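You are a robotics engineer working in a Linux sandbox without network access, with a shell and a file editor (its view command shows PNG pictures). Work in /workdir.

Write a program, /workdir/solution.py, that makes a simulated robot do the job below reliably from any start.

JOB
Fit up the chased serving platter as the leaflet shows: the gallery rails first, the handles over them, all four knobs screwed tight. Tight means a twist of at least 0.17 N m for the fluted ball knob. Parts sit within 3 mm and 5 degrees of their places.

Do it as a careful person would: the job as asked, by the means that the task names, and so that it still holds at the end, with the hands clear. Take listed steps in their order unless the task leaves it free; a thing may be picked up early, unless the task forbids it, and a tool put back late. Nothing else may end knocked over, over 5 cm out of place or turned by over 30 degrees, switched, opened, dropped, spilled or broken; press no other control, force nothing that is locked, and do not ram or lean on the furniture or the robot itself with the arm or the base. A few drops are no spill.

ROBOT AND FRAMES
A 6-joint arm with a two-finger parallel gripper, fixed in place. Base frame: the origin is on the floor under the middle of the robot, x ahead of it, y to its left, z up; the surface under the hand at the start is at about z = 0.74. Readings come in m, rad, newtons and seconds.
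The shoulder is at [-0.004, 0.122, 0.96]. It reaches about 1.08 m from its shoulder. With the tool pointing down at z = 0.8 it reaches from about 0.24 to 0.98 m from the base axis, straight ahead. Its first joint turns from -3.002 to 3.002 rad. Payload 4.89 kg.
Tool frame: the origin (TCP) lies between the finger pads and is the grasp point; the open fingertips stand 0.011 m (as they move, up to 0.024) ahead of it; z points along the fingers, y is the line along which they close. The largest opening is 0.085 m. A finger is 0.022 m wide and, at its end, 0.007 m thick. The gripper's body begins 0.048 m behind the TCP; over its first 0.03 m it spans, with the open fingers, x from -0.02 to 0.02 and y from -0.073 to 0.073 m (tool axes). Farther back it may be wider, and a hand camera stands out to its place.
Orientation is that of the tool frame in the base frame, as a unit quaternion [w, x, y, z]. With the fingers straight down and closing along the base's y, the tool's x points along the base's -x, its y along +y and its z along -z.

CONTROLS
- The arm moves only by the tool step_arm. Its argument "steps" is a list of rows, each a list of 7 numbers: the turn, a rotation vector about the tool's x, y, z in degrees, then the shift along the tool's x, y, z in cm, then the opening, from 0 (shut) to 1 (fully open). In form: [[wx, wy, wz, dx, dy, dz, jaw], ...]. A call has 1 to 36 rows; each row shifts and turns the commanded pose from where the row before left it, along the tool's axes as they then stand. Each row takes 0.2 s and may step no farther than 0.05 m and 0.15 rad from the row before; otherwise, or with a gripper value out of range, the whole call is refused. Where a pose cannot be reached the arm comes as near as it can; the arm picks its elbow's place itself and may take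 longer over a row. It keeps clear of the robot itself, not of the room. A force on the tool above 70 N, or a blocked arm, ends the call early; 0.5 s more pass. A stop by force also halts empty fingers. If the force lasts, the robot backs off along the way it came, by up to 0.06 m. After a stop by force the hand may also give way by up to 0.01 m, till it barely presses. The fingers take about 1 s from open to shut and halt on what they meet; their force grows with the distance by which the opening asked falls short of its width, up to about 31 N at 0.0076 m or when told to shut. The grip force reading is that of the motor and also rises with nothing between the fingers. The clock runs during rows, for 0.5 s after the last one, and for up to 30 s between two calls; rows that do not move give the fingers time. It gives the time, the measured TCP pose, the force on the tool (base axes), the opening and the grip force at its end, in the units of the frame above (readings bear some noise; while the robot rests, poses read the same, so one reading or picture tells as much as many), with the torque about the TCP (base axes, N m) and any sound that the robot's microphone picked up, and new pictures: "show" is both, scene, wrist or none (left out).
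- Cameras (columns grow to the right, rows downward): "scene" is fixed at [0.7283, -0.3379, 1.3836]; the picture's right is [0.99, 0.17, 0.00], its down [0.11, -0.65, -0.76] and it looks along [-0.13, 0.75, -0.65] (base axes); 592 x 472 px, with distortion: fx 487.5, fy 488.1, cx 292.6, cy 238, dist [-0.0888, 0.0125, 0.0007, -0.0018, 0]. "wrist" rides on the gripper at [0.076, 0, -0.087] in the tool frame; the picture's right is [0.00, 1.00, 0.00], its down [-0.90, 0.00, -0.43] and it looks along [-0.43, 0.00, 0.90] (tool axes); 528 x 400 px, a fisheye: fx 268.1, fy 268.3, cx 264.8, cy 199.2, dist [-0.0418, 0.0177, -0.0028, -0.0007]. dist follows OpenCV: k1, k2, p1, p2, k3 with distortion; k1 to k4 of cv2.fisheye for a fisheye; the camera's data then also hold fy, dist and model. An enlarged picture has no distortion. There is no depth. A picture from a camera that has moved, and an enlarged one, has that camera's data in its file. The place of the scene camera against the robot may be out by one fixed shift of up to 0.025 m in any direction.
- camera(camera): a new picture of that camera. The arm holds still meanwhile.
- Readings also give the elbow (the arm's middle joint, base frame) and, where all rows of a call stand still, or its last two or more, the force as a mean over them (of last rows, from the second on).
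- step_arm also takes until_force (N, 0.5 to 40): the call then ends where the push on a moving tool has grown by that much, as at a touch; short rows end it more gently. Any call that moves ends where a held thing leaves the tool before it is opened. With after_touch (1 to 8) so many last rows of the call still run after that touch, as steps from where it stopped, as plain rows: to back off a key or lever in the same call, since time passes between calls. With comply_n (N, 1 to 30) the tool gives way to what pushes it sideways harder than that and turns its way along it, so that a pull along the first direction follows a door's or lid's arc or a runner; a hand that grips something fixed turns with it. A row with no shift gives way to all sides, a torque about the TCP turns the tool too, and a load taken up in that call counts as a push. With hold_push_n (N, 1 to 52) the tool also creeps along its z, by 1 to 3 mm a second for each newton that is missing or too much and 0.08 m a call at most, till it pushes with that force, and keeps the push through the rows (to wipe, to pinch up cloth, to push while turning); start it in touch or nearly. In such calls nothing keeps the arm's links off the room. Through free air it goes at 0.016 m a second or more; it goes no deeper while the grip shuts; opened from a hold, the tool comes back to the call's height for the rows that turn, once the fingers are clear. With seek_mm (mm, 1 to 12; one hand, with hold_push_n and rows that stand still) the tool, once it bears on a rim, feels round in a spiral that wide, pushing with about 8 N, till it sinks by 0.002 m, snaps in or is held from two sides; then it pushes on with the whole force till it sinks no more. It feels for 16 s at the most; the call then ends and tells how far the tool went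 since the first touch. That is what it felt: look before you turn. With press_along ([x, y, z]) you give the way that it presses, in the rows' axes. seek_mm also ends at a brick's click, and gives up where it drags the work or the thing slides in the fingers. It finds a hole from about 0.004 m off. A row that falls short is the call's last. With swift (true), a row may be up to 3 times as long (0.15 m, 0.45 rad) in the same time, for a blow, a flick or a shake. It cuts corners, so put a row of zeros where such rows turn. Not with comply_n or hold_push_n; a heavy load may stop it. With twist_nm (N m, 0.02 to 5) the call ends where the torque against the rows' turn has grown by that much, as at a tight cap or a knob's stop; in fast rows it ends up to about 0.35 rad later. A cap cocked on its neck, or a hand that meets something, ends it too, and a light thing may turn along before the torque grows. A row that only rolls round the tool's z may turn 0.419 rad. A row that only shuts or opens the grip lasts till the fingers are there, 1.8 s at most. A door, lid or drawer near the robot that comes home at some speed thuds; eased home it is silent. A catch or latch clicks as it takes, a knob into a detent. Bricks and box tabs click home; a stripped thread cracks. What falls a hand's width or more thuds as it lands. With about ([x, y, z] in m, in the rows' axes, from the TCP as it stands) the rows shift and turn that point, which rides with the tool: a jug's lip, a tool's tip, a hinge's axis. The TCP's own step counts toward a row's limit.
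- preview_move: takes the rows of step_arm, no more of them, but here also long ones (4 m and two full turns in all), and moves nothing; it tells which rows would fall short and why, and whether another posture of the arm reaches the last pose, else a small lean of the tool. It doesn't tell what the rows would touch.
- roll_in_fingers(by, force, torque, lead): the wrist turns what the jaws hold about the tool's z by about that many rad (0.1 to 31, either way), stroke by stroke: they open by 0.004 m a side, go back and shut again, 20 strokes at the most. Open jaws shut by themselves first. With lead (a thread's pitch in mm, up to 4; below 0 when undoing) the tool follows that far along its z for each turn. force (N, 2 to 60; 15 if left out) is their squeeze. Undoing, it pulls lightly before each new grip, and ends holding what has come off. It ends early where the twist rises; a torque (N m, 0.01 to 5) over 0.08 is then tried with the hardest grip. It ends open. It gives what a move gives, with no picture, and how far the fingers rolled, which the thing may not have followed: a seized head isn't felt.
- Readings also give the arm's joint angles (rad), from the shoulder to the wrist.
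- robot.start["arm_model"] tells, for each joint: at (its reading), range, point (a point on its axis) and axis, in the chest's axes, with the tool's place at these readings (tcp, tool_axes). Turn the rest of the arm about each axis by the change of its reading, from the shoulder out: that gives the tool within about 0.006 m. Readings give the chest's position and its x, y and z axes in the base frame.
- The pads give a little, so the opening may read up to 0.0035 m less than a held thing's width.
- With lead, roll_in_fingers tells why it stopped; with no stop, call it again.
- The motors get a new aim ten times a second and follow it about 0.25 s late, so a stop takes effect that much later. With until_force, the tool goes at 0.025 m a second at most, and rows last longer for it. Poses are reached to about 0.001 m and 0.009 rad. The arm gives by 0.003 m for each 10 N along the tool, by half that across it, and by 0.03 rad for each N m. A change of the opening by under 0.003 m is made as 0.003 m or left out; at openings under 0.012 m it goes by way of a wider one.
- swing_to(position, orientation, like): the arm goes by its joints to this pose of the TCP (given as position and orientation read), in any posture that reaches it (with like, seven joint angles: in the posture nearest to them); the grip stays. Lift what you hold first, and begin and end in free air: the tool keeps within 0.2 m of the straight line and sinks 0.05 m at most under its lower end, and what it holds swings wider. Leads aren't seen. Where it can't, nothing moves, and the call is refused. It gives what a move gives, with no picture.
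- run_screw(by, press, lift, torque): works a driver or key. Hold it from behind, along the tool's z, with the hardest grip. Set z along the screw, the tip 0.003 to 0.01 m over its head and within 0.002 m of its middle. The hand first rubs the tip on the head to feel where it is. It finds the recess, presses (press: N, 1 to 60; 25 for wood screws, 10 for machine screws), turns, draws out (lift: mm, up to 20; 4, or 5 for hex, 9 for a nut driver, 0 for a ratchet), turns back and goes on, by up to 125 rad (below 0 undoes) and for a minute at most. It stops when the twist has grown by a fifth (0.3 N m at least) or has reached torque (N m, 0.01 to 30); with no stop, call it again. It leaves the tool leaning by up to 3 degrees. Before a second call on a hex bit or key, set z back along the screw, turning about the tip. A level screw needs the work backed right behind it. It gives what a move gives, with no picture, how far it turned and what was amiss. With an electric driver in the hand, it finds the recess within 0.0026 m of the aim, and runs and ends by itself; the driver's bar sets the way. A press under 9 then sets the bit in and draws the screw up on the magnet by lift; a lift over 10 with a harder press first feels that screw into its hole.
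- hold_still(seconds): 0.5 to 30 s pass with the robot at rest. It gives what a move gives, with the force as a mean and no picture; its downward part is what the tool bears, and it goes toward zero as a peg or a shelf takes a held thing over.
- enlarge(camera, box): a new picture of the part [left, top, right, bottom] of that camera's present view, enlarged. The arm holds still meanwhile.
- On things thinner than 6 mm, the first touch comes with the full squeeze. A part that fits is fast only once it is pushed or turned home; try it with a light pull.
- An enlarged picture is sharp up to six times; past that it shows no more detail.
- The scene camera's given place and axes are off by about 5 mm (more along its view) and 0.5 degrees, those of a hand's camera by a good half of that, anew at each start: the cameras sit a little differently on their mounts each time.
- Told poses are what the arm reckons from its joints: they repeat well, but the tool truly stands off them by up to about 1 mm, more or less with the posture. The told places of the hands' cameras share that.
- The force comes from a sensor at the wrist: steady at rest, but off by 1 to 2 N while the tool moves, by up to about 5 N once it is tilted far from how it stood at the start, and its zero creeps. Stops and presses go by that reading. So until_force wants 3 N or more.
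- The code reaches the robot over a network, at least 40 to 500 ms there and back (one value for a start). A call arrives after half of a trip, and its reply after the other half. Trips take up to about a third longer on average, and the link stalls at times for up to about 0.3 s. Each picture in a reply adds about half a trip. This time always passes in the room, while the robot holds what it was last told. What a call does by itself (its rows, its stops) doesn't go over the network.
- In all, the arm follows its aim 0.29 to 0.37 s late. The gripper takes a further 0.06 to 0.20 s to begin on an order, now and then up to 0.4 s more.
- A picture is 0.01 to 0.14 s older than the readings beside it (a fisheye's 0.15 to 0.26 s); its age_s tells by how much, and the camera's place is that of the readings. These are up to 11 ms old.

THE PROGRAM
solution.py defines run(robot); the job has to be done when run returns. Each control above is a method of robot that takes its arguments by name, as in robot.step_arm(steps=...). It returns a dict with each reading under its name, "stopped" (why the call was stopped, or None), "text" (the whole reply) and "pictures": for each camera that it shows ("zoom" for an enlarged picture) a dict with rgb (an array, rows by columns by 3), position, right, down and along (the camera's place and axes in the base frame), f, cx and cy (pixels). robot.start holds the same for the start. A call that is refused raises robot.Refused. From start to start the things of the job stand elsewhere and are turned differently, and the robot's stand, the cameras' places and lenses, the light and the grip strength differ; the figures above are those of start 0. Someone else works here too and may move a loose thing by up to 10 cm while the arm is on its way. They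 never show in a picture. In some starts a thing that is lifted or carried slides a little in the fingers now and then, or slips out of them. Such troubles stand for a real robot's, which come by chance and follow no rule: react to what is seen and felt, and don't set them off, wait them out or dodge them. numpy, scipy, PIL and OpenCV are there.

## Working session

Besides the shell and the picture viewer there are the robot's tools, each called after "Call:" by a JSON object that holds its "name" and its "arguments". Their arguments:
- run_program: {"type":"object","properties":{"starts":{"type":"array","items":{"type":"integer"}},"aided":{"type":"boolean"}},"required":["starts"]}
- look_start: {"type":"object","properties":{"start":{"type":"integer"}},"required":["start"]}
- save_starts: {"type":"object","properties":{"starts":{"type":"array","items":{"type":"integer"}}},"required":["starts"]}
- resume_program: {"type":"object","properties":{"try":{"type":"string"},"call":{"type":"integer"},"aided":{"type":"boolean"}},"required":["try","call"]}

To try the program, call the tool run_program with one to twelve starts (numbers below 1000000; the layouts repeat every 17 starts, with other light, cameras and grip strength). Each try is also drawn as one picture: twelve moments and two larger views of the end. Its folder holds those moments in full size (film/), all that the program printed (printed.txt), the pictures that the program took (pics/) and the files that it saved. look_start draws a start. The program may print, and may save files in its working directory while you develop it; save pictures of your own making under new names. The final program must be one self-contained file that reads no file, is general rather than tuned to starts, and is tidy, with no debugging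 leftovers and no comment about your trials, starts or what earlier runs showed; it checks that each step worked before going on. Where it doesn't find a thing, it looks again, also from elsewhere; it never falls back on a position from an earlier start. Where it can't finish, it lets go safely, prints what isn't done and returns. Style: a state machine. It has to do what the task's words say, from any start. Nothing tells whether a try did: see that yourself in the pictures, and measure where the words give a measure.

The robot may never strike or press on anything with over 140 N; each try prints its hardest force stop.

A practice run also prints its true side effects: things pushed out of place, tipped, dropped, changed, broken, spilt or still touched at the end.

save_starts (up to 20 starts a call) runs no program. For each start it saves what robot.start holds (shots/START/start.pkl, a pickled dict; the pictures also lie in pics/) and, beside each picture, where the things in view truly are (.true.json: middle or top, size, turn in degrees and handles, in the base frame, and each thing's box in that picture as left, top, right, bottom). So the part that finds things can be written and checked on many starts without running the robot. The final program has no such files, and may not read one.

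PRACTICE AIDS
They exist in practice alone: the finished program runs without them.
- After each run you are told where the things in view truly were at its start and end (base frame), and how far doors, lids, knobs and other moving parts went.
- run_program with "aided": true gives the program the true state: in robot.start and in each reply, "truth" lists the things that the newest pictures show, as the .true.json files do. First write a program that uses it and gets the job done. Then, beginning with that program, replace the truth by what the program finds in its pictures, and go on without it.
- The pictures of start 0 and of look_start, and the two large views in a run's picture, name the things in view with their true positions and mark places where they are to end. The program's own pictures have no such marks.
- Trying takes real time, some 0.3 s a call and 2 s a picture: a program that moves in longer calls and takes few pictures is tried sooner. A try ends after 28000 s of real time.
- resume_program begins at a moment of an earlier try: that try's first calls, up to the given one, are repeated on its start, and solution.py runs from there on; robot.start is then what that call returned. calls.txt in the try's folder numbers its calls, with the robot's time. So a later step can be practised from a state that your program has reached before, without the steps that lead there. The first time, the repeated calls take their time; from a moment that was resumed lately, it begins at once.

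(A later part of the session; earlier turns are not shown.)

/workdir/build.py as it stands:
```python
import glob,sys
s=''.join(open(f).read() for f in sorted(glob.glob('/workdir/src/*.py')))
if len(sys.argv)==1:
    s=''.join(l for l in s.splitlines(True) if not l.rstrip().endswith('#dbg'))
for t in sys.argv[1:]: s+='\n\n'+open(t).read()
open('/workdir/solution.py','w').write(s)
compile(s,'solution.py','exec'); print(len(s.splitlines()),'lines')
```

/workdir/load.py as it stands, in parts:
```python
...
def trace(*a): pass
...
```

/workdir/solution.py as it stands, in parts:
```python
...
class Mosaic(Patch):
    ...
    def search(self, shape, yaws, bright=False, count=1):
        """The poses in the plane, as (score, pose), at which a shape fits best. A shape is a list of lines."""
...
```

Call:
{"name": "run_program", "arguments": {"starts": [640,641,642,643,644,645,646,647,648,649,650,651], "aided": true}}

```text
start 640: the program ran to its end; ended at 1748 s after 499 calls; force stops 0; side effects: none; picture: runs/040_start640/film.png
truly, at the start (base frame, m): chased serving platter middle [0.661, 0.513, 0.775], turned -48.0 degrees; pierced gallery rail middle [0.516, 0.645, 0.759], turned 42.0 degrees; arched scroll handle middle [0.445, 0.689, 0.775], turned -48.0 degrees; pierced gallery rail middle [0.777, 0.355, 0.759], turned 42.0 degrees; arched scroll handle middle [0.777, 0.293, 0.775], turned 138.0 degrees; fluted ball knob middle [0.463, 0.526, 0.762], turned 142.0 degrees; fluted ball knob middle [0.457, 0.829, 0.762], turned -35.0 degrees; fluted ball knob middle [0.883, 0.353, 0.762], turned 91.0 degrees; fluted ball knob middle [0.825, 0.512, 0.762], turned 114.0 degrees
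truly, at the end (base frame, m): chased serving platter middle [0.66, 0.511, 0.775], turned -48.0 degrees; pierced gallery rail middle [0.607, 0.463, 0.773], turned -48.0 degrees; arched scroll handle middle [0.741, 0.42, 0.807], turned -48.0 degrees; pierced gallery rail middle [0.714, 0.558, 0.773], turned 132.0 degrees; arched scroll handle middle [0.579, 0.602, 0.807], turned 132.0 degrees; fluted ball knob middle [0.525, 0.554, 0.801], turned 119.0 degrees; fluted ball knob middle [0.633, 0.65, 0.801], turned -93.0 degrees; fluted ball knob middle [0.795, 0.467, 0.801], turned 84.0 degrees; fluted ball knob middle [0.687, 0.372, 0.801], turned 115.0 degrees; green felt board middle [0.646, 0.5, 0.745], turned -48.0 degrees
The platter is fitted up.

start 641: the program ran to its end; ended at 1819 s after 527 calls; force stops 0; side effects: none; picture: runs/040_start641/film.png
truly, at the start (base frame, m): chased serving platter middle [0.612, 0.515, 0.775], turned -23.0 degrees; pierced gallery rail middle [0.42, 0.598, 0.759], turned 45.0 degrees; arched scroll handle middle [0.344, 0.61, 0.775], turned 149.0 degrees; pierced gallery rail middle [0.546, 0.272, 0.759], turned -65.0 degrees; arched scroll handle middle [0.862, 0.348, 0.775], turned 104.0 degrees; fluted ball knob middle [0.433, 0.774, 0.762], turned -125.0 degrees; fluted ball knob middle [0.38, 0.483, 0.762], turned -126.0 degrees; fluted ball knob middle [0.797, 0.208, 0.762], turned -128.0 degrees; fluted ball knob middle [0.865, 0.211, 0.754], turned -70.0 degrees; green felt board middle [0.558, 0.46, 0.745], turned -45.0 degrees
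truly, at the end (base frame, m): chased serving platter middle [0.609, 0.512, 0.775], turned -24.0 degrees; pierced gallery rail middle [0.638, 0.579, 0.773], turned -24.0 degrees; arched scroll handle middle [0.721, 0.464, 0.807], turned 157.0 degrees; pierced gallery rail middle [0.58, 0.446, 0.773], turned -24.0 degrees; arched scroll handle middle [0.497, 0.561, 0.807], turned 156.0 degrees; fluted ball knob middle [0.526, 0.628, 0.801], turned -146.0 degrees; fluted ball knob middle [0.468, 0.496, 0.801], turned -146.0 degrees; fluted ball knob middle [0.691, 0.397, 0.801], turned -118.0 degrees; fluted ball knob middle [0.749, 0.529, 0.801], turned 17.0 degrees; green felt board middle [0.558, 0.459, 0.745], turned -45.0 degrees
The platter is fitted up.

start 642: the program ran to its end; ended at 2001 s after 640 calls; force stops 0; side effects: none; picture: runs/040_start642/film.png
truly, at the start (base frame, m): chased serving platter middle [0.583, 0.377, 0.775], turned 113.0 degrees; pierced gallery rail middle [0.341, 0.482, 0.759], turned 47.0 degrees; arched scroll handle middle [0.294, 0.526, 0.775], turned -43.0 degrees; pierced gallery rail middle [0.371, 0.268, 0.759], turned 121.0 degrees; arched scroll handle middle [0.577, 0.086, 0.775], turned -159.0 degrees; fluted ball knob middle [0.145, 0.488, 0.762], turned 70.0 degrees; fluted ball knob middle [0.278, 0.641, 0.762], turned -52.0 degrees; fluted ball knob middle [0.861, 0.103, 0.752], turned 40.0 degrees; fluted ball knob middle [0.72, 0.026, 0.752], turned 76.0 degrees; green felt board middle [0.483, 0.348, 0.745], turned -43.0 degrees
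truly, at the end (base frame, m): chased serving platter middle [0.582, 0.377, 0.775], turned 112.0 degrees; pierced gallery rail middle [0.649, 0.405, 0.773], turned 113.0 degrees; arched scroll handle middle [0.536, 0.489, 0.807], turned -67.0 degrees; pierced gallery rail middle [0.516, 0.349, 0.773], turned -68.0 degrees; arched scroll handle middle [0.629, 0.264, 0.807], turned -67.0 degrees; fluted ball knob middle [0.603, 0.517, 0.801], turned 40.0 degrees; fluted ball knob middle [0.469, 0.462, 0.801], turned -91.0 degrees; fluted ball knob middle [0.695, 0.291, 0.801], turned 123.0 degrees; fluted ball knob middle [0.562, 0.237, 0.801], turned 172.0 degrees; green felt board middle [0.483, 0.348, 0.745], turned -43.0 degrees
The platter is fitted up.

start 643: the program ran to its end; ended at 2384 s after 776 calls; force stops 0; side effects: none; picture: runs/040_start643/film.png
truly, at the start (base frame, m): chased serving platter middle [0.599, 0.513, 0.775], turned -134.0 degrees; pierced gallery rail middle [0.502, 0.657, 0.759], turned 45.0 degrees; arched scroll handle middle [0.325, 0.702, 0.775], turned 177.0 degrees; pierced gallery rail middle [0.518, 0.33, 0.759], turned 125.0 degrees; arched scroll handle middle [0.873, 0.31, 0.775], turned -55.0 degrees; fluted ball knob middle [0.426, 0.805, 0.762], turned -157.0 degrees; fluted ball knob middle [0.378, 0.517, 0.762], turned -19.0 degrees; fluted ball knob middle [0.621, 0.357, 0.762], turned -178.0 degrees; fluted ball knob middle [0.827, 0.183, 0.752], turned 113.0 degrees
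truly, at the end (base frame, m): chased serving platter middle [0.597, 0.512, 0.775], turned -133.0 degrees; pierced gallery rail middle [0.544, 0.561, 0.773], turned 47.0 degrees; arched scroll handle middle [0.513, 0.423, 0.807], turned 47.0 degrees; pierced gallery rail middle [0.649, 0.462, 0.773], turned -133.0 degrees; arched scroll handle middle [0.681, 0.6, 0.807], turned -133.0 degrees; fluted ball knob middle [0.628, 0.65, 0.801], turned 167.0 degrees; fluted ball knob middle [0.461, 0.472, 0.801], turned -37.0 degrees; fluted ball knob middle [0.566, 0.373, 0.801], turned -111.0 degrees; fluted ball knob middle [0.733, 0.551, 0.801], turned -148.0 degrees; green felt board middle [0.574, 0.487, 0.745], turned -48.0 degrees
The platter is fitted up.

start 644: the program ran to its end; ended at 1975 s after 659 calls; force stops 0; side effects: none; picture: runs/040_start644/film.png
truly, at the start (base frame, m): chased serving platter middle [0.664, 0.306, 0.775], turned -24.0 degrees; pierced gallery rail middle [0.481, 0.394, 0.759], turned 42.0 degrees; arched scroll handle middle [0.363, 0.469, 0.775], turned 43.0 degrees; pierced gallery rail middle [0.726, 0.095, 0.759], turned 42.0 degrees; arched scroll handle middle [0.747, -0.072, 0.775], turned 51.0 degrees; fluted ball knob middle [0.471, 0.552, 0.762], turned -67.0 degrees; fluted ball knob middle [0.423, 0.252, 0.762], turned -65.0 degrees; fluted ball knob middle [0.621, 0.05, 0.762], turned -45.0 degrees; fluted ball knob middle [0.981, -0.01, 0.752], turned 83.0 degrees; green felt board middle [0.611, 0.248, 0.745], turned -48.0 degrees
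truly, at the end (base frame, m): chased serving platter middle [0.664, 0.305, 0.775], turned -24.0 degrees; pierced gallery rail middle [0.635, 0.239, 0.773], turned -24.0 degrees; arched scroll handle middle [0.552, 0.354, 0.807], turned 157.0 degrees; pierced gallery rail middle [0.692, 0.37, 0.773], turned -24.0 degrees; arched scroll handle middle [0.775, 0.255, 0.807], turned 156.0 degrees; fluted ball knob middle [0.581, 0.42, 0.801], turned -98.0 degrees; fluted ball knob middle [0.523, 0.288, 0.801], turned -82.0 degrees; fluted ball knob middle [0.747, 0.19, 0.801], turned -24.0 degrees; fluted ball knob middle [0.805, 0.322, 0.801], turned -112.0 degrees; green felt board middle [0.611, 0.248, 0.745], turned -48.0 degrees
The platter is fitted up.

start 645: the program ran to its end; ended at 1733 s after 530 calls; force stops 0; side effects: none; picture: runs/040_start645/film.png
truly, at the start (base frame, m): chased serving platter middle [0.632, 0.519, 0.775], turned 77.0 degrees; pierced gallery rail middle [0.473, 0.6, 0.759], turned 47.0 degrees; arched scroll handle middle [0.393, 0.677, 0.775], turned 114.0 degrees; pierced gallery rail middle [0.834, 0.392, 0.759], turned -134.0 degrees; arched scroll handle middle [0.795, 0.296, 0.775], turned -43.0 degrees; fluted ball knob middle [0.32, 0.576, 0.762], turned -20.0 degrees; fluted ball knob middle [0.429, 0.812, 0.762], turned -159.0 degrees; fluted ball knob middle [0.925, 0.281, 0.762], turned -6.0 degrees; fluted ball knob middle [0.784, 0.151, 0.762], turned -138.0 degrees
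truly, at the end (base frame, m): chased serving platter middle [0.628, 0.519, 0.775], turned 76.0 degrees; pierced gallery rail middle [0.558, 0.537, 0.773], turned 76.0 degrees; arched scroll handle middle [0.657, 0.637, 0.807], turned 76.0 degrees; pierced gallery rail middle [0.697, 0.502, 0.773], turned 76.0 degrees; arched scroll handle middle [0.599, 0.401, 0.807], turned -104.0 degrees; fluted ball knob middle [0.529, 0.418, 0.801], turned -73.0 degrees; fluted ball knob middle [0.588, 0.655, 0.801], turned 164.0 degrees; fluted ball knob middle [0.728, 0.62, 0.801], turned 5.0 degrees; fluted ball knob middle [0.668, 0.383, 0.801], turned -95.0 degrees; green felt board middle [0.605, 0.474, 0.745], turned -43.0 degrees
The platter is fitted up.

start 646: the program ran to its end; ended at 1860 s after 523 calls; force stops 0; side effects: none; picture: runs/040_start646/film.png
truly, at the start (base frame, m): chased serving platter middle [0.643, 0.383, 0.77], turned 36.0 degrees; pierced gallery rail middle [0.506, 0.436, 0.759], turned 43.0 degrees; arched scroll handle middle [0.462, 0.483, 0.775], turned -47.0 degrees; pierced gallery rail middle [0.63, 0.09, 0.759], turned 135.0 degrees; arched scroll handle middle [0.864, 0.148, 0.775], turned -27.0 degrees; fluted ball knob middle [0.289, 0.574, 0.752], turned 3.0 degrees; fluted ball knob middle [0.441, 0.609, 0.762], turned 59.0 degrees; fluted ball knob middle [0.769, 0.182, 0.762], turned -48.0 degrees; fluted ball knob middle [0.736, 0.113, 0.762], turned -36.0 degrees; green felt board middle [0.639, 0.293, 0.745], turned -47.0 degrees
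truly, at the end (base frame, m): chased serving platter middle [0.644, 0.383, 0.77], turned 36.0 degrees; pierced gallery rail middle [0.687, 0.324, 0.768], turned -144.0 degrees; arched scroll handle middle [0.744, 0.456, 0.797], turned -143.0 degrees; pierced gallery rail middle [0.602, 0.442, 0.768], turned -144.0 degrees; arched scroll handle middle [0.547, 0.313, 0.807], turned -144.0 degrees; fluted ball knob middle [0.701, 0.514, 0.791], turned -54.0 degrees; fluted ball knob middle [0.504, 0.37, 0.801], turned 26.0 degrees; fluted ball knob middle [0.589, 0.254, 0.801], turned -53.0 degrees; fluted ball knob middle [0.786, 0.397, 0.791], turned -40.0 degrees; green felt board middle [0.639, 0.293, 0.745], turned -47.0 degrees
The platter is fitted up.

start 647: the program ran to its end; ended at 1714 s after 518 calls; force stops 0; side effects: none; picture: runs/040_start647/film.png
truly, at the start (base frame, m): chased serving platter middle [0.628, 0.409, 0.77], turned -145.0 degrees; pierced gallery rail middle [0.45, 0.481, 0.759], turned 43.0 degrees; arched scroll handle middle [0.405, 0.528, 0.775], turned -47.0 degrees; pierced gallery rail middle [0.7, 0.178, 0.759], turned -146.0 degrees; arched scroll handle middle [0.79, -0.006, 0.765], turned -47.0 degrees; fluted ball knob middle [0.373, 0.653, 0.762], turned -175.0 degrees; fluted ball knob middle [0.378, 0.353, 0.762], turned -150.0 degrees; fluted ball knob middle [0.845, 0.277, 0.762], turned 66.0 degrees; fluted ball knob middle [0.593, 0.156, 0.762], turned 126.0 degrees; green felt board middle [0.583, 0.338, 0.745], turned -47.0 degrees
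truly, at the end (base frame, m): chased serving platter middle [0.624, 0.408, 0.77], turned -145.0 degrees; pierced gallery rail middle [0.665, 0.349, 0.768], turned 36.0 degrees; arched scroll handle middle [0.526, 0.337, 0.807], turned -144.0 degrees; pierced gallery rail middle [0.583, 0.466, 0.768], turned -145.0 degrees; arched scroll handle middle [0.725, 0.479, 0.797], turned -144.0 degrees; fluted ball knob middle [0.683, 0.538, 0.791], turned 141.0 degrees; fluted ball knob middle [0.484, 0.396, 0.801], turned -166.0 degrees; fluted ball knob middle [0.766, 0.42, 0.791], turned 52.0 degrees; fluted ball knob middle [0.568, 0.279, 0.801], turned 126.0 degrees; green felt board middle [0.583, 0.338, 0.745], turned -47.0 degrees
The platter is fitted up.

start 648: the program ran to its end; ended at 2452 s after 865 calls; force stops 0; side effects: none; picture: runs/040_start648/film.png
truly, at the start (base frame, m): chased serving platter middle [0.682, 0.321, 0.77], turned -147.0 degrees; pierced gallery rail middle [0.511, 0.399, 0.759], turned 47.0 degrees; arched scroll handle middle [0.399, 0.471, 0.775], turned -49.0 degrees; pierced gallery rail middle [0.575, 0.147, 0.759], turned -41.0 degrees; arched scroll handle middle [0.953, 0.014, 0.774], turned 47.0 degrees; fluted ball knob middle [0.304, 0.401, 0.762], turned -113.0 degrees; fluted ball knob middle [0.404, 0.645, 0.752], turned -130.0 degrees; fluted ball knob middle [1.006, 0.091, 0.762], turned 71.0 degrees; fluted ball knob middle [0.959, 0.104, 0.762], turned 54.0 degrees
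truly, at the end (base frame, m): chased serving platter middle [0.683, 0.322, 0.77], turned -147.0 degrees; pierced gallery rail middle [0.644, 0.383, 0.768], turned 33.0 degrees; arched scroll handle middle [0.582, 0.257, 0.807], turned -147.0 degrees; pierced gallery rail middle [0.722, 0.261, 0.768], turned 33.0 degrees; arched scroll handle middle [0.787, 0.388, 0.797], turned 33.0 degrees; fluted ball knob middle [0.542, 0.317, 0.801], turned -131.0 degrees; fluted ball knob middle [0.748, 0.449, 0.791], turned -14.0 degrees; fluted ball knob middle [0.825, 0.328, 0.791], turned 112.0 degrees; fluted ball knob middle [0.62, 0.196, 0.801], turned 49.0 degrees; green felt board middle [0.654, 0.266, 0.745], turned -43.0 degrees
The platter is fitted up.

start 649: the program ran to its end; ended at 1710 s after 500 calls; force stops 0; side effects: none; picture: runs/040_start649/film.png
truly, at the start (base frame, m): chased serving platter middle [0.674, 0.364, 0.775], turned -47.0 degrees; pierced gallery rail middle [0.526, 0.492, 0.759], turned 43.0 degrees; arched scroll handle middle [0.481, 0.539, 0.775], turned -47.0 degrees; pierced gallery rail middle [0.768, 0.106, 0.759], turned -163.0 degrees; arched scroll handle middle [0.6, 0.212, 0.775], turned 74.0 degrees; fluted ball knob middle [0.303, 0.617, 0.752], turned 39.0 degrees; fluted ball knob middle [0.419, 0.625, 0.762], turned 53.0 degrees; fluted ball knob middle [0.817, -0.008, 0.762], turned 23.0 degrees; fluted ball knob middle [0.858, 0.052, 0.762], turned -103.0 degrees; green felt board middle [0.659, 0.35, 0.745], turned -47.0 degrees
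truly, at the end (base frame, m): chased serving platter middle [0.671, 0.363, 0.775], turned -47.0 degrees; pierced gallery rail middle [0.723, 0.412, 0.773], turned -47.0 degrees; arched scroll handle middle [0.754, 0.274, 0.807], turned -46.0 degrees; pierced gallery rail middle [0.619, 0.313, 0.773], turned 133.0 degrees; arched scroll handle middle [0.587, 0.451, 0.807], turned 133.0 degrees; fluted ball knob middle [0.639, 0.501, 0.801], turned -55.0 degrees; fluted ball knob middle [0.535, 0.402, 0.801], turned 33.0 degrees; fluted ball knob middle [0.807, 0.324, 0.801], turned 47.0 degrees; fluted ball knob middle [0.702, 0.225, 0.801], turned -109.0 degrees; green felt board middle [0.659, 0.35, 0.745], turned -47.0 degrees
The platter is fitted up.

start 650: the program ran to its end; ended at 1710 s after 482 calls; force stops 0; side effects: none; picture: runs/040_start650/film.png
truly, at the start (base frame, m): chased serving platter middle [0.665, 0.428, 0.775], turned -47.0 degrees; pierced gallery rail middle [0.542, 0.566, 0.759], turned -147.0 degrees; arched scroll handle middle [0.473, 0.605, 0.775], turned -47.0 degrees; pierced gallery rail middle [0.896, 0.354, 0.759], turned -45.0 degrees; arched scroll handle middle [0.917, 0.163, 0.775], turned 41.0 degrees; fluted ball knob middle [0.477, 0.681, 0.762], turned 140.0 degrees; fluted ball knob middle [0.39, 0.691, 0.762], turned -64.0 degrees; fluted ball knob middle [0.774, 0.239, 0.762], turned 101.0 degrees; fluted ball knob middle [0.65, 0.245, 0.762], turned 13.0 degrees
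truly, at the end (base frame, m): chased serving platter middle [0.664, 0.428, 0.775], turned -47.0 degrees; pierced gallery rail middle [0.611, 0.38, 0.773], turned 133.0 degrees; arched scroll handle middle [0.747, 0.339, 0.807], turned -47.0 degrees; pierced gallery rail middle [0.716, 0.477, 0.773], turned -47.0 degrees; arched scroll handle middle [0.58, 0.517, 0.807], turned 134.0 degrees; fluted ball knob middle [0.528, 0.468, 0.801], turned 131.0 degrees; fluted ball knob middle [0.633, 0.567, 0.801], turned -94.0 degrees; fluted ball knob middle [0.8, 0.389, 0.801], turned 91.0 degrees; fluted ball knob middle [0.695, 0.29, 0.801], turned 6.0 degrees; green felt board middle [0.65, 0.415, 0.745], turned -47.0 degrees
The platter is fitted up.

start 651: the program ran to its end; ended at 2099 s after 617 calls; force stops 0; side effects: none; picture: runs/040_start651/film.png
truly, at the start (base frame, m): chased serving platter middle [0.58, 0.332, 0.775], turned -8.0 degrees; pierced gallery rail middle [0.414, 0.449, 0.759], turned 46.0 degrees; arched scroll handle middle [0.367, 0.494, 0.775], turned -44.0 degrees; pierced gallery rail middle [0.692, 0.176, 0.759], turned 46.0 degrees; arched scroll handle middle [0.689, 0.052, 0.775], turned 175.0 degrees; fluted ball knob middle [0.234, 0.455, 0.762], turned -9.0 degrees; fluted ball knob middle [0.293, 0.57, 0.762], turned 158.0 degrees; fluted ball knob middle [0.835, 0.074, 0.762], turned 31.0 degrees; fluted ball knob middle [0.895, 0.139, 0.762], turned 152.0 degrees
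truly, at the end (base frame, m): chased serving platter middle [0.578, 0.332, 0.775], turned -8.0 degrees; pierced gallery rail middle [0.568, 0.261, 0.773], turned -8.0 degrees; arched scroll handle middle [0.458, 0.349, 0.807], turned -8.0 degrees; pierced gallery rail middle [0.588, 0.403, 0.773], turned -8.0 degrees; arched scroll handle middle [0.7, 0.315, 0.807], turned -8.0 degrees; fluted ball knob middle [0.447, 0.277, 0.801], turned -70.0 degrees; fluted ball knob middle [0.467, 0.42, 0.801], turned 110.0 degrees; fluted ball knob middle [0.689, 0.243, 0.801], turned 41.0 degrees; fluted ball knob middle [0.709, 0.386, 0.801], turned 155.0 degrees; green felt board middle [0.553, 0.312, 0.745], turned -44.0 degrees
The platter is fitted up.
```

```bash
cd /workdir; python3 build.py; cp solution.py tmp/solution_041.py; python3 - <<'E'
import glob,re,numpy as np,collections
W=collections.defaultdict(list); tw=collections.Counter()
for f in sorted(glob.glob('runs/040_*/trace.txt')+glob.glob('runs/03[289]_*/trace.txt')):
    T=open(f).read().splitlines(); kind=None
    for l in T:
        if l.startswith('grip '): w=float(l.split()[1]); kind='rail' if w<0.008 else 'handle' if w<0.02 else 'knob'
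        if l.startswith('lift'): W[kind].append(float(l.split()[2]))
        if l.startswith('TROUBLE heavy'): print(f,kind,l)
    if '040' in f:
        c=collections.Counter(l.split()[1] for l in T if l.startswith('=='))
        print(f[5:17],{k:v for k,v in c.items() if k in('SURVEY','PUT_DOWN','ROLL_OVER','RECOVER','UNSCREW','START_THREAD','SCREW','SLIP_ON','GRASP')},[l[8:40] for l in T if l.startswith('TROUBLE')])
        for l in T:
            if l.startswith('roll ') and re.search('torque|N m',l): tw[re.sub(r'^.*\] \S+ \S+ ','',l)[:120]]+=1
for k,v in W.items(): print(k,len(v),np.percentile(v,[0,5,50,95,100]).round(1))
print(tw)
E
```

```text
1716 lines
040_start640 {'SURVEY': 1, 'GRASP': 9, 'SLIP_ON': 4, 'PUT_DOWN': 1, 'START_THREAD': 4, 'SCREW': 4} []
040_start641 {'SURVEY': 1, 'GRASP': 10, 'SLIP_ON': 4, 'PUT_DOWN': 2, 'START_THREAD': 4, 'SCREW': 4} []
040_start642 {'SURVEY': 2, 'GRASP': 13, 'SLIP_ON': 4, 'PUT_DOWN': 4, 'RECOVER': 1, 'START_THREAD': 4, 'SCREW': 4} ['a part slipped out of the finger']
040_start643 {'SURVEY': 4, 'GRASP': 15, 'SLIP_ON': 4, 'PUT_DOWN': 5, 'RECOVER': 2, 'START_THREAD': 4, 'SCREW': 4} ['the fingers missed the knob [0.6', 'a part slipped out of the finger']
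040_start644 {'SURVEY': 3, 'GRASP': 13, 'RECOVER': 2, 'SLIP_ON': 4, 'PUT_DOWN': 3, 'START_THREAD': 4, 'SCREW': 4} ['a part slipped out of the finger', 'a part slipped out of the finger']
040_start645 {'SURVEY': 1, 'GRASP': 10, 'SLIP_ON': 4, 'PUT_DOWN': 2, 'START_THREAD': 4, 'SCREW': 4} []
040_start646 {'SURVEY': 1, 'GRASP': 10, 'PUT_DOWN': 2, 'SLIP_ON': 4, 'START_THREAD': 4, 'SCREW': 4} []
040_start647 {'SURVEY': 2, 'GRASP': 8, 'SLIP_ON': 4, 'START_THREAD': 4, 'SCREW': 4} []
040_start648 {'SURVEY': 5, 'GRASP': 18, 'SLIP_ON': 4, 'RECOVER': 3, 'PUT_DOWN': 7, 'START_THREAD': 4, 'SCREW': 4} ['the fingers missed the rail [0.4', 'a part slipped out of the finger', 'a part slipped out of the finger']
040_start649 {'SURVEY': 1, 'GRASP': 9, 'SLIP_ON': 4, 'START_THREAD': 4, 'SCREW': 4, 'PUT_DOWN': 1} []
040_start650 {'SURVEY': 1, 'GRASP': 8, 'SLIP_ON': 4, 'START_THREAD': 4, 'SCREW': 4} []
040_start651 {'SURVEY': 3, 'GRASP': 11, 'SLIP_ON': 4, 'PUT_DOWN': 1, 'RECOVER': 2, 'START_THREAD': 4, 'SCREW': 4} ['a part slipped out of the finger', 'a part slipped out of the finger']
rail 225 [0.9 1.5 2.4 3.  3.6]
handle 301 [0.4 1.3 2.2 3.1 4.8]
knob 69 [-7.   0.5  1.4  2.2  2.3]
Counter({'the twist at the wrist rose to the torque asked for': 48})
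```

```bash
cd /workdir && cmp solution.py tmp/solution_041.py && echo same && wc -l solution.py && python3 -c "import ast;ast.parse(open('solution.py').read())" && grep -n "open(\|pickle\|truth" solution.py | head
```

```text
same
1716 solution.py
```

```bash
cd /workdir; ls -lt --time-style=full-iso | head -15
```

```text
total 376
drwxr-xr-x  10 agent agent  4096 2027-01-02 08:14:39.065037577 +0000 tmp
-rw-r--r--   1 agent agent 86788 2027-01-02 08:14:39.037808734 +0000 solution.py
drwxr-xr-x 235 agent agent 12288 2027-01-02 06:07:13.761292790 +0000 runs
-rw-r--r--   1 agent agent  1808 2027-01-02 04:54:17.223797468 +0000 t41.py
drwxr-xr-x   2 agent agent  4096 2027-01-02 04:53:39.090592343 +0000 src
-rw-r--r--   1 agent agent   352 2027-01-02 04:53:25.644528340 +0000 t40.py
-rw-r--r--   1 agent agent  1524 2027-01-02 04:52:09.960300942 +0000 t39.py
-rw-r--r--   1 agent agent  1020 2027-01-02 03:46:48.156200172 +0000 t38.py
drwxr-xr-x 119 agent agent  4096 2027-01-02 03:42:53.828349849 +0000 shots
-rw-r--r--   1 agent agent  1521 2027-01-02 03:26:14.921574924 +0000 t37.py
drwxr-xr-x   2 agent agent  4096 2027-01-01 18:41:30.578979760 +0000 pics
drwxr-xr-x   3 agent agent  4096 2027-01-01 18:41:30.569686427 +0000 start0
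-rw-r--r--   1 agent agent   771 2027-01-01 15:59:24.612155565 +0000 exp6.py
```

Call:
{"name": "look_start", "arguments": {"start": 0}}

```text
clock: 0.0
position: [0.4904, 0.3762, 1.0309]
orientation: [-0.001, 0.0, 1.0, 0.001]
ft_force: [0.0, 0.0, 0.0]
moment: [0.0, 0.0, 0.0]
width: 0.0851
finger_force: 0.0
joint angles: [0.482, 0.185, 0.0, 1.656, 1.84, 1.569, 0.48]
elbow: [0.1262, 0.0421, 1.378]
chest position: [-0.0002, -0.0002, 0.9599]
chest axes: [[1.0, 0.0, 0.0], [0.0, 1.0, 0.0], [0.0, 0.0, 1.0]]
pictures: runs/041_start0/pics/000_scene.png, runs/041_start0/pics/000_wrist.png
```

Call:
{"name": "run_program", "arguments": {"starts": [700,701,702,703,704,705,706,707,708,709,710,711], "aided": false}}

```text
start 700: the program ran to its end; ended at 2540 s after 903 calls; force stops 0; side effects: none; picture: runs/042_start700/film.png
truly, at the start (base frame, m): chased serving platter middle [0.674, 0.364, 0.775], turned -47.0 degrees; pierced gallery rail middle [0.526, 0.492, 0.759], turned 43.0 degrees; arched scroll handle middle [0.481, 0.539, 0.775], turned -47.0 degrees; pierced gallery rail middle [0.768, 0.106, 0.759], turned -163.0 degrees; arched scroll handle middle [0.6, 0.212, 0.775], turned 74.0 degrees; fluted ball knob middle [0.303, 0.617, 0.752], turned 39.0 degrees; fluted ball knob middle [0.419, 0.625, 0.762], turned 53.0 degrees; fluted ball knob middle [0.817, -0.008, 0.762], turned 23.0 degrees; fluted ball knob middle [0.858, 0.052, 0.762], turned -103.0 degrees
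truly, at the end (base frame, m): chased serving platter middle [0.673, 0.368, 0.775], turned -48.0 degrees; pierced gallery rail middle [0.62, 0.32, 0.773], turned -48.0 degrees; arched scroll handle middle [0.755, 0.277, 0.807], turned 133.0 degrees; pierced gallery rail middle [0.726, 0.417, 0.773], turned 132.0 degrees; arched scroll handle middle [0.591, 0.457, 0.807], turned 133.0 degrees; fluted ball knob middle [0.644, 0.506, 0.801], turned -59.0 degrees; fluted ball knob middle [0.538, 0.409, 0.801], turned 19.0 degrees; fluted ball knob middle [0.809, 0.326, 0.801], turned 39.0 degrees; fluted ball knob middle [0.702, 0.229, 0.801], turned -125.0 degrees; green felt board middle [0.659, 0.35, 0.745], turned -47.0 degrees
The platter is fitted up.

start 701: the program ran to its end; ended at 2002 s after 587 calls; force stops 0; side effects: none; picture: runs/042_start701/film.png
truly, at the start (base frame, m): chased serving platter middle [0.665, 0.428, 0.775], turned -47.0 degrees; pierced gallery rail middle [0.542, 0.566, 0.759], turned -147.0 degrees; arched scroll handle middle [0.473, 0.605, 0.775], turned -47.0 degrees; pierced gallery rail middle [0.896, 0.354, 0.759], turned -45.0 degrees; arched scroll handle middle [0.917, 0.163, 0.775], turned 41.0 degrees; fluted ball knob middle [0.477, 0.681, 0.762], turned 140.0 degrees; fluted ball knob middle [0.39, 0.691, 0.762], turned -64.0 degrees; fluted ball knob middle [0.774, 0.239, 0.762], turned 101.0 degrees; fluted ball knob middle [0.65, 0.245, 0.762], turned 13.0 degrees; green felt board middle [0.65, 0.415, 0.745], turned -47.0 degrees
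truly, at the end (base frame, m): chased serving platter middle [0.662, 0.427, 0.775], turned -46.0 degrees; pierced gallery rail middle [0.61, 0.377, 0.773], turned 134.0 degrees; arched scroll handle middle [0.746, 0.338, 0.807], turned -46.0 degrees; pierced gallery rail middle [0.714, 0.476, 0.773], turned -47.0 degrees; arched scroll handle middle [0.578, 0.515, 0.807], turned 134.0 degrees; fluted ball knob middle [0.526, 0.466, 0.801], turned 112.0 degrees; fluted ball knob middle [0.63, 0.565, 0.801], turned -100.0 degrees; fluted ball knob middle [0.799, 0.388, 0.801], turned 92.0 degrees; fluted ball knob middle [0.694, 0.289, 0.801], turned 4.0 degrees; green felt board middle [0.65, 0.415, 0.745], turned -47.0 degrees
The platter is fitted up.

start 702: the program ran to its end; ended at 1765 s after 565 calls; force stops 0; side effects: none; picture: runs/042_start702/film.png
truly, at the start (base frame, m): chased serving platter middle [0.58, 0.332, 0.775], turned -8.0 degrees; pierced gallery rail middle [0.414, 0.449, 0.759], turned 46.0 degrees; arched scroll handle middle [0.367, 0.494, 0.775], turned -44.0 degrees; pierced gallery rail middle [0.692, 0.176, 0.759], turned 46.0 degrees; arched scroll handle middle [0.689, 0.052, 0.775], turned 175.0 degrees; fluted ball knob middle [0.234, 0.455, 0.762], turned -9.0 degrees; fluted ball knob middle [0.293, 0.57, 0.762], turned 158.0 degrees; fluted ball knob middle [0.835, 0.074, 0.762], turned 31.0 degrees; fluted ball knob middle [0.895, 0.139, 0.762], turned 152.0 degrees
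truly, at the end (base frame, m): chased serving platter middle [0.578, 0.333, 0.775], turned -8.0 degrees; pierced gallery rail middle [0.589, 0.404, 0.773], turned -8.0 degrees; arched scroll handle middle [0.7, 0.316, 0.807], turned -8.0 degrees; pierced gallery rail middle [0.568, 0.262, 0.773], turned -8.0 degrees; arched scroll handle middle [0.457, 0.35, 0.807], turned -8.0 degrees; fluted ball knob middle [0.447, 0.279, 0.801], turned -67.0 degrees; fluted ball knob middle [0.468, 0.422, 0.801], turned 114.0 degrees; fluted ball knob middle [0.689, 0.244, 0.801], turned 34.0 degrees; fluted ball knob middle [0.709, 0.387, 0.801], turned 157.0 degrees; green felt board middle [0.553, 0.312, 0.745], turned -44.0 degrees
The platter is fitted up.

start 703: the program ran to its end; ended at 1649 s after 474 calls; force stops 0; side effects: none; picture: runs/042_start703/film.png
truly, at the start (base frame, m): chased serving platter middle [0.631, 0.375, 0.77], turned -131.0 degrees; pierced gallery rail middle [0.415, 0.302, 0.759], turned -37.0 degrees; arched scroll handle middle [0.396, 0.499, 0.775], turned 53.0 degrees; pierced gallery rail middle [0.751, 0.146, 0.759], turned 47.0 degrees; arched scroll handle middle [0.833, 0.08, 0.775], turned 140.0 degrees; fluted ball knob middle [0.301, 0.422, 0.762], turned -65.0 degrees; fluted ball knob middle [0.424, 0.6, 0.762], turned 104.0 degrees; fluted ball knob middle [0.938, 0.154, 0.762], turned -92.0 degrees; fluted ball knob middle [0.748, 0.248, 0.762], turned 40.0 degrees
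truly, at the end (base frame, m): chased serving platter middle [0.631, 0.376, 0.77], turned -131.0 degrees; pierced gallery rail middle [0.577, 0.424, 0.768], turned 49.0 degrees; arched scroll handle middle [0.713, 0.468, 0.797], turned 49.0 degrees; pierced gallery rail middle [0.685, 0.328, 0.768], turned 49.0 degrees; arched scroll handle middle [0.552, 0.286, 0.807], turned 49.0 degrees; fluted ball knob middle [0.497, 0.333, 0.801], turned -96.0 degrees; fluted ball knob middle [0.658, 0.516, 0.791], turned 71.0 degrees; fluted ball knob middle [0.766, 0.421, 0.791], turned -80.0 degrees; fluted ball knob middle [0.605, 0.238, 0.801], turned 32.0 degrees; green felt board middle [0.608, 0.279, 0.745], turned -43.0 degrees
The platter is fitted up.

start 704: the program ran to its end; ended at 1616 s after 473 calls; force stops 0; side effects: none; picture: runs/042_start704/film.png
truly, at the start (base frame, m): chased serving platter middle [0.608, 0.451, 0.775], turned -104.0 degrees; pierced gallery rail middle [0.43, 0.533, 0.759], turned 49.0 degrees; arched scroll handle middle [0.381, 0.575, 0.775], turned -41.0 degrees; pierced gallery rail middle [0.725, 0.278, 0.759], turned 49.0 degrees; arched scroll handle middle [0.916, 0.23, 0.775], turned -38.0 degrees; fluted ball knob middle [0.251, 0.526, 0.762], turned -20.0 degrees; fluted ball knob middle [0.415, 0.678, 0.762], turned -118.0 degrees; fluted ball knob middle [0.792, 0.109, 0.762], turned -112.0 degrees; fluted ball knob middle [0.773, 0.246, 0.762], turned 61.0 degrees
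truly, at the end (base frame, m): chased serving platter middle [0.607, 0.451, 0.775], turned -105.0 degrees; pierced gallery rail middle [0.676, 0.434, 0.773], turned 75.0 degrees; arched scroll handle middle [0.637, 0.57, 0.807], turned -105.0 degrees; pierced gallery rail middle [0.537, 0.469, 0.773], turned 75.0 degrees; arched scroll handle middle [0.576, 0.333, 0.807], turned -104.0 degrees; fluted ball knob middle [0.506, 0.352, 0.801], turned -68.0 degrees; fluted ball knob middle [0.568, 0.588, 0.801], turned -134.0 degrees; fluted ball knob middle [0.707, 0.551, 0.801], turned -84.0 degrees; fluted ball knob middle [0.645, 0.315, 0.801], turned 56.0 degrees; green felt board middle [0.577, 0.405, 0.745], turned -41.0 degrees
The platter is fitted up.

start 705: the program ran to its end; ended at 1737 s after 478 calls; force stops 0; side effects: none; picture: runs/042_start705/film.png
truly, at the start (base frame, m): chased serving platter middle [0.582, -0.388, 0.775], turned 21.0 degrees; pierced gallery rail middle [0.677, -0.192, 0.759], turned -49.0 degrees; arched scroll handle middle [0.726, -0.15, 0.775], turned -139.0 degrees; pierced gallery rail middle [0.334, -0.431, 0.759], turned 130.0 degrees; arched scroll handle middle [0.235, -0.526, 0.775], turned 140.0 degrees; fluted ball knob middle [0.554, -0.118, 0.762], turned 92.0 degrees; fluted ball knob middle [0.571, -0.185, 0.762], turned -41.0 degrees; fluted ball knob middle [0.38, -0.283, 0.762], turned -46.0 degrees; fluted ball knob middle [0.347, -0.653, 0.762], turned 108.0 degrees; green felt board middle [0.529, -0.32, 0.745], turned -139.0 degrees
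truly, at the end (base frame, m): chased serving platter middle [0.582, -0.386, 0.775], turned 21.0 degrees; pierced gallery rail middle [0.608, -0.454, 0.773], turned 21.0 degrees; arched scroll handle middle [0.696, -0.344, 0.807], turned -159.0 degrees; pierced gallery rail middle [0.556, -0.319, 0.773], turned -159.0 degrees; arched scroll handle middle [0.468, -0.43, 0.807], turned -159.0 degrees; fluted ball knob middle [0.721, -0.41, 0.801], turned 64.0 degrees; fluted ball knob middle [0.67, -0.276, 0.801], turned -45.0 degrees; fluted ball knob middle [0.442, -0.362, 0.801], turned -71.0 degrees; fluted ball knob middle [0.493, -0.497, 0.801], turned 98.0 degrees; green felt board middle [0.529, -0.32, 0.745], turned -139.0 degrees
The platter is fitted up.

start 706: the program ran to its end; ended at 1798 s after 553 calls; force stops 0; side effects: none; picture: runs/042_start706/film.png
truly, at the start (base frame, m): chased serving platter middle [0.611, 0.495, 0.775], turned -47.0 degrees; pierced gallery rail middle [0.408, 0.583, 0.759], turned 49.0 degrees; arched scroll handle middle [0.41, 0.676, 0.775], turned 126.0 degrees; pierced gallery rail middle [0.73, 0.339, 0.759], turned 43.0 degrees; arched scroll handle middle [0.776, 0.185, 0.775], turned 26.0 degrees; fluted ball knob middle [0.427, 0.809, 0.762], turned -102.0 degrees; fluted ball knob middle [0.412, 0.754, 0.762], turned -47.0 degrees; fluted ball knob middle [0.664, 0.206, 0.762], turned 131.0 degrees; fluted ball knob middle [0.764, 0.317, 0.762], turned 69.0 degrees; green felt board middle [0.597, 0.482, 0.745], turned -47.0 degrees
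truly, at the end (base frame, m): chased serving platter middle [0.613, 0.494, 0.775], turned -47.0 degrees; pierced gallery rail middle [0.56, 0.446, 0.773], turned -47.0 degrees; arched scroll handle middle [0.696, 0.405, 0.807], turned 133.0 degrees; pierced gallery rail middle [0.667, 0.543, 0.773], turned -47.0 degrees; arched scroll handle middle [0.53, 0.583, 0.807], turned 133.0 degrees; fluted ball knob middle [0.583, 0.633, 0.801], turned -140.0 degrees; fluted ball knob middle [0.478, 0.535, 0.801], turned -81.0 degrees; fluted ball knob middle [0.749, 0.453, 0.801], turned 133.0 degrees; fluted ball knob middle [0.643, 0.356, 0.801], turned 59.0 degrees; green felt board middle [0.597, 0.482, 0.745], turned -47.0 degrees; leaflet middle [0.775, 0.722, 0.873], turned -46.0 degrees
The platter is fitted up.

start 707: the program ran to its end; ended at 1888 s after 570 calls; force stops 0; side effects: none; picture: runs/042_start707/film.png
truly, at the start (base frame, m): chased serving platter middle [0.646, 0.389, 0.77], turned 50.0 degrees; pierced gallery rail middle [0.384, 0.286, 0.749], turned -39.0 degrees; arched scroll handle middle [0.356, 0.564, 0.775], turned -43.0 degrees; pierced gallery rail middle [0.703, 0.265, 0.759], turned 47.0 degrees; arched scroll handle middle [0.735, 0.208, 0.775], turned -43.0 degrees; fluted ball knob middle [0.232, 0.602, 0.762], turned -34.0 degrees; fluted ball knob middle [0.514, 0.51, 0.762], turned -85.0 degrees; fluted ball knob middle [0.729, 0.047, 0.762], turned 88.0 degrees; fluted ball knob middle [0.669, 0.102, 0.762], turned 100.0 degrees; green felt board middle [0.545, 0.386, 0.745], turned -43.0 degrees
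truly, at the end (base frame, m): chased serving platter middle [0.644, 0.39, 0.77], turned 50.0 degrees; pierced gallery rail middle [0.588, 0.436, 0.768], turned 51.0 degrees; arched scroll handle middle [0.567, 0.297, 0.807], turned -129.0 degrees; pierced gallery rail middle [0.699, 0.344, 0.768], turned -129.0 degrees; arched scroll handle middle [0.723, 0.485, 0.797], turned -129.0 degrees; fluted ball knob middle [0.666, 0.53, 0.791], turned -93.0 degrees; fluted ball knob middle [0.511, 0.342, 0.801], turned -102.0 degrees; fluted ball knob middle [0.777, 0.439, 0.791], turned 100.0 degrees; fluted ball knob middle [0.622, 0.251, 0.801], turned 98.0 degrees; green felt board middle [0.545, 0.385, 0.745], turned -43.0 degrees
The platter is fitted up.

start 708: the program ran to its end; ended at 2122 s after 594 calls; force stops 0; side effects: none; picture: runs/042_start708/film.png
truly, at the start (base frame, m): chased serving platter middle [0.661, 0.513, 0.775], turned -48.0 degrees; pierced gallery rail middle [0.516, 0.645, 0.759], turned 42.0 degrees; arched scroll handle middle [0.445, 0.689, 0.775], turned -48.0 degrees; pierced gallery rail middle [0.777, 0.355, 0.759], turned 42.0 degrees; arched scroll handle middle [0.777, 0.293, 0.775], turned 138.0 degrees; fluted ball knob middle [0.463, 0.526, 0.762], turned 142.0 degrees; fluted ball knob middle [0.457, 0.829, 0.762], turned -35.0 degrees; fluted ball knob middle [0.883, 0.353, 0.762], turned 91.0 degrees; fluted ball knob middle [0.825, 0.512, 0.762], turned 114.0 degrees
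truly, at the end (base frame, m): chased serving platter middle [0.659, 0.514, 0.775], turned -48.0 degrees; pierced gallery rail middle [0.713, 0.562, 0.773], turned -48.0 degrees; arched scroll handle middle [0.741, 0.423, 0.807], turned -48.0 degrees; pierced gallery rail middle [0.606, 0.466, 0.773], turned 132.0 degrees; arched scroll handle middle [0.578, 0.605, 0.807], turned 132.0 degrees; fluted ball knob middle [0.524, 0.556, 0.801], turned -146.0 degrees; fluted ball knob middle [0.794, 0.471, 0.801], turned -107.0 degrees; fluted ball knob middle [0.687, 0.375, 0.801], turned 86.0 degrees; fluted ball knob middle [0.631, 0.652, 0.801], turned 139.0 degrees; green felt board middle [0.646, 0.5, 0.745], turned -48.0 degrees
The platter is fitted up.

start 709: the program ran to its end; ended at 1657 s after 496 calls; force stops 0; side effects: none; picture: runs/042_start709/film.png
truly, at the start (base frame, m): chased serving platter middle [0.612, 0.515, 0.775], turned -23.0 degrees; pierced gallery rail middle [0.42, 0.598, 0.759], turned 45.0 degrees; arched scroll handle middle [0.344, 0.61, 0.775], turned 149.0 degrees; pierced gallery rail middle [0.546, 0.272, 0.759], turned -65.0 degrees; arched scroll handle middle [0.862, 0.348, 0.775], turned 104.0 degrees; fluted ball knob middle [0.433, 0.774, 0.762], turned -125.0 degrees; fluted ball knob middle [0.38, 0.483, 0.762], turned -126.0 degrees; fluted ball knob middle [0.797, 0.208, 0.762], turned -128.0 degrees; fluted ball knob middle [0.865, 0.211, 0.754], turned -70.0 degrees
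truly, at the end (base frame, m): chased serving platter middle [0.611, 0.515, 0.775], turned -23.0 degrees; pierced gallery rail middle [0.582, 0.449, 0.773], turned -23.0 degrees; arched scroll handle middle [0.499, 0.563, 0.807], turned 157.0 degrees; pierced gallery rail middle [0.64, 0.582, 0.773], turned -23.0 degrees; arched scroll handle middle [0.723, 0.467, 0.807], turned 157.0 degrees; fluted ball knob middle [0.527, 0.629, 0.801], turned -175.0 degrees; fluted ball knob middle [0.47, 0.497, 0.801], turned -145.0 degrees; fluted ball knob middle [0.694, 0.401, 0.801], turned -117.0 degrees; fluted ball knob middle [0.751, 0.533, 0.801], turned 18.0 degrees; green felt board middle [0.558, 0.46, 0.745], turned -45.0 degrees
The platter is fitted up.

start 710: the program ran to its end; ended at 1983 s after 586 calls; force stops 0; side effects: none; picture: runs/042_start710/film.png
truly, at the start (base frame, m): chased serving platter middle [0.583, 0.377, 0.775], turned 113.0 degrees; pierced gallery rail middle [0.341, 0.482, 0.759], turned 47.0 degrees; arched scroll handle middle [0.294, 0.526, 0.775], turned -43.0 degrees; pierced gallery rail middle [0.371, 0.268, 0.759], turned 121.0 degrees; arched scroll handle middle [0.577, 0.086, 0.775], turned -159.0 degrees; fluted ball knob middle [0.145, 0.488, 0.762], turned 70.0 degrees; fluted ball knob middle [0.278, 0.641, 0.762], turned -52.0 degrees; fluted ball knob middle [0.861, 0.103, 0.752], turned 40.0 degrees; fluted ball knob middle [0.72, 0.026, 0.752], turned 76.0 degrees; green felt board middle [0.483, 0.348, 0.745], turned -43.0 degrees
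truly, at the end (base frame, m): chased serving platter middle [0.581, 0.377, 0.775], turned 112.0 degrees; pierced gallery rail middle [0.648, 0.405, 0.773], turned 113.0 degrees; arched scroll handle middle [0.628, 0.264, 0.807], turned -67.0 degrees; pierced gallery rail middle [0.514, 0.35, 0.773], turned -67.0 degrees; arched scroll handle middle [0.535, 0.489, 0.807], turned -68.0 degrees; fluted ball knob middle [0.602, 0.517, 0.801], turned 33.0 degrees; fluted ball knob middle [0.468, 0.463, 0.801], turned -107.0 degrees; fluted ball knob middle [0.694, 0.292, 0.801], turned 115.0 degrees; fluted ball knob middle [0.561, 0.237, 0.801], turned 170.0 degrees; green felt board middle [0.483, 0.348, 0.745], turned -43.0 degrees
The platter is fitted up.

start 711: the program ran to its end; ended at 1727 s after 547 calls; force stops 0; side effects: none; picture: runs/042_start711/film.png
truly, at the start (base frame, m): chased serving platter middle [0.599, 0.513, 0.775], turned -134.0 degrees; pierced gallery rail middle [0.502, 0.657, 0.759], turned 45.0 degrees; arched scroll handle middle [0.325, 0.702, 0.775], turned 177.0 degrees; pierced gallery rail middle [0.518, 0.33, 0.759], turned 125.0 degrees; arched scroll handle middle [0.873, 0.31, 0.775], turned -55.0 degrees; fluted ball knob middle [0.426, 0.805, 0.762], turned -157.0 degrees; fluted ball knob middle [0.378, 0.517, 0.762], turned -19.0 degrees; fluted ball knob middle [0.621, 0.357, 0.762], turned -178.0 degrees; fluted ball knob middle [0.827, 0.183, 0.752], turned 113.0 degrees; green felt board middle [0.574, 0.487, 0.745], turned -48.0 degrees
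truly, at the end (base frame, m): chased serving platter middle [0.597, 0.513, 0.775], turned -135.0 degrees; pierced gallery rail middle [0.545, 0.564, 0.773], turned 45.0 degrees; arched scroll handle middle [0.682, 0.6, 0.807], turned 46.0 degrees; pierced gallery rail middle [0.648, 0.463, 0.773], turned -135.0 degrees; arched scroll handle middle [0.512, 0.426, 0.807], turned -134.0 degrees; fluted ball knob middle [0.631, 0.651, 0.801], turned 164.0 degrees; fluted ball knob middle [0.46, 0.477, 0.801], turned -46.0 degrees; fluted ball knob middle [0.562, 0.376, 0.801], turned -161.0 degrees; fluted ball knob middle [0.734, 0.55, 0.801], turned -129.0 degrees; green felt board middle [0.574, 0.487, 0.745], turned -48.0 degrees
The platter is fitted up.
```

```bash
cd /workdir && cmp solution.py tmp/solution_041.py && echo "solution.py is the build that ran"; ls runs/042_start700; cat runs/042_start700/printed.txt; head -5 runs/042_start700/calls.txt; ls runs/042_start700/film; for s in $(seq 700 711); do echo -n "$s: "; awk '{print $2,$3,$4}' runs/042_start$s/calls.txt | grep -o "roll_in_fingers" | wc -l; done
```

```text
solution.py is the build that ran
calls.txt
film
film.png
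pics
printed.txt
solution.py
The platter is fitted up.
1 4.4 s step_arm
2 5.6 s step_arm
3 6.5 s step_arm
4 10.1 s step_arm
5 10.3 s enlarge
00_0s.png
01_68s.png
02_120s.png
03_195s.png
04_339s.png
05_530s.png
06_763s.png
07_1033s.png
08_1314s.png
09_1656s.png
10_2098s.png
11_2540s.png
700: 24
701: 24
702: 24
703: 24
704: 24
705: 24
706: 24
707: 24
708: 24
709: 24
710: 24
711: 24
```

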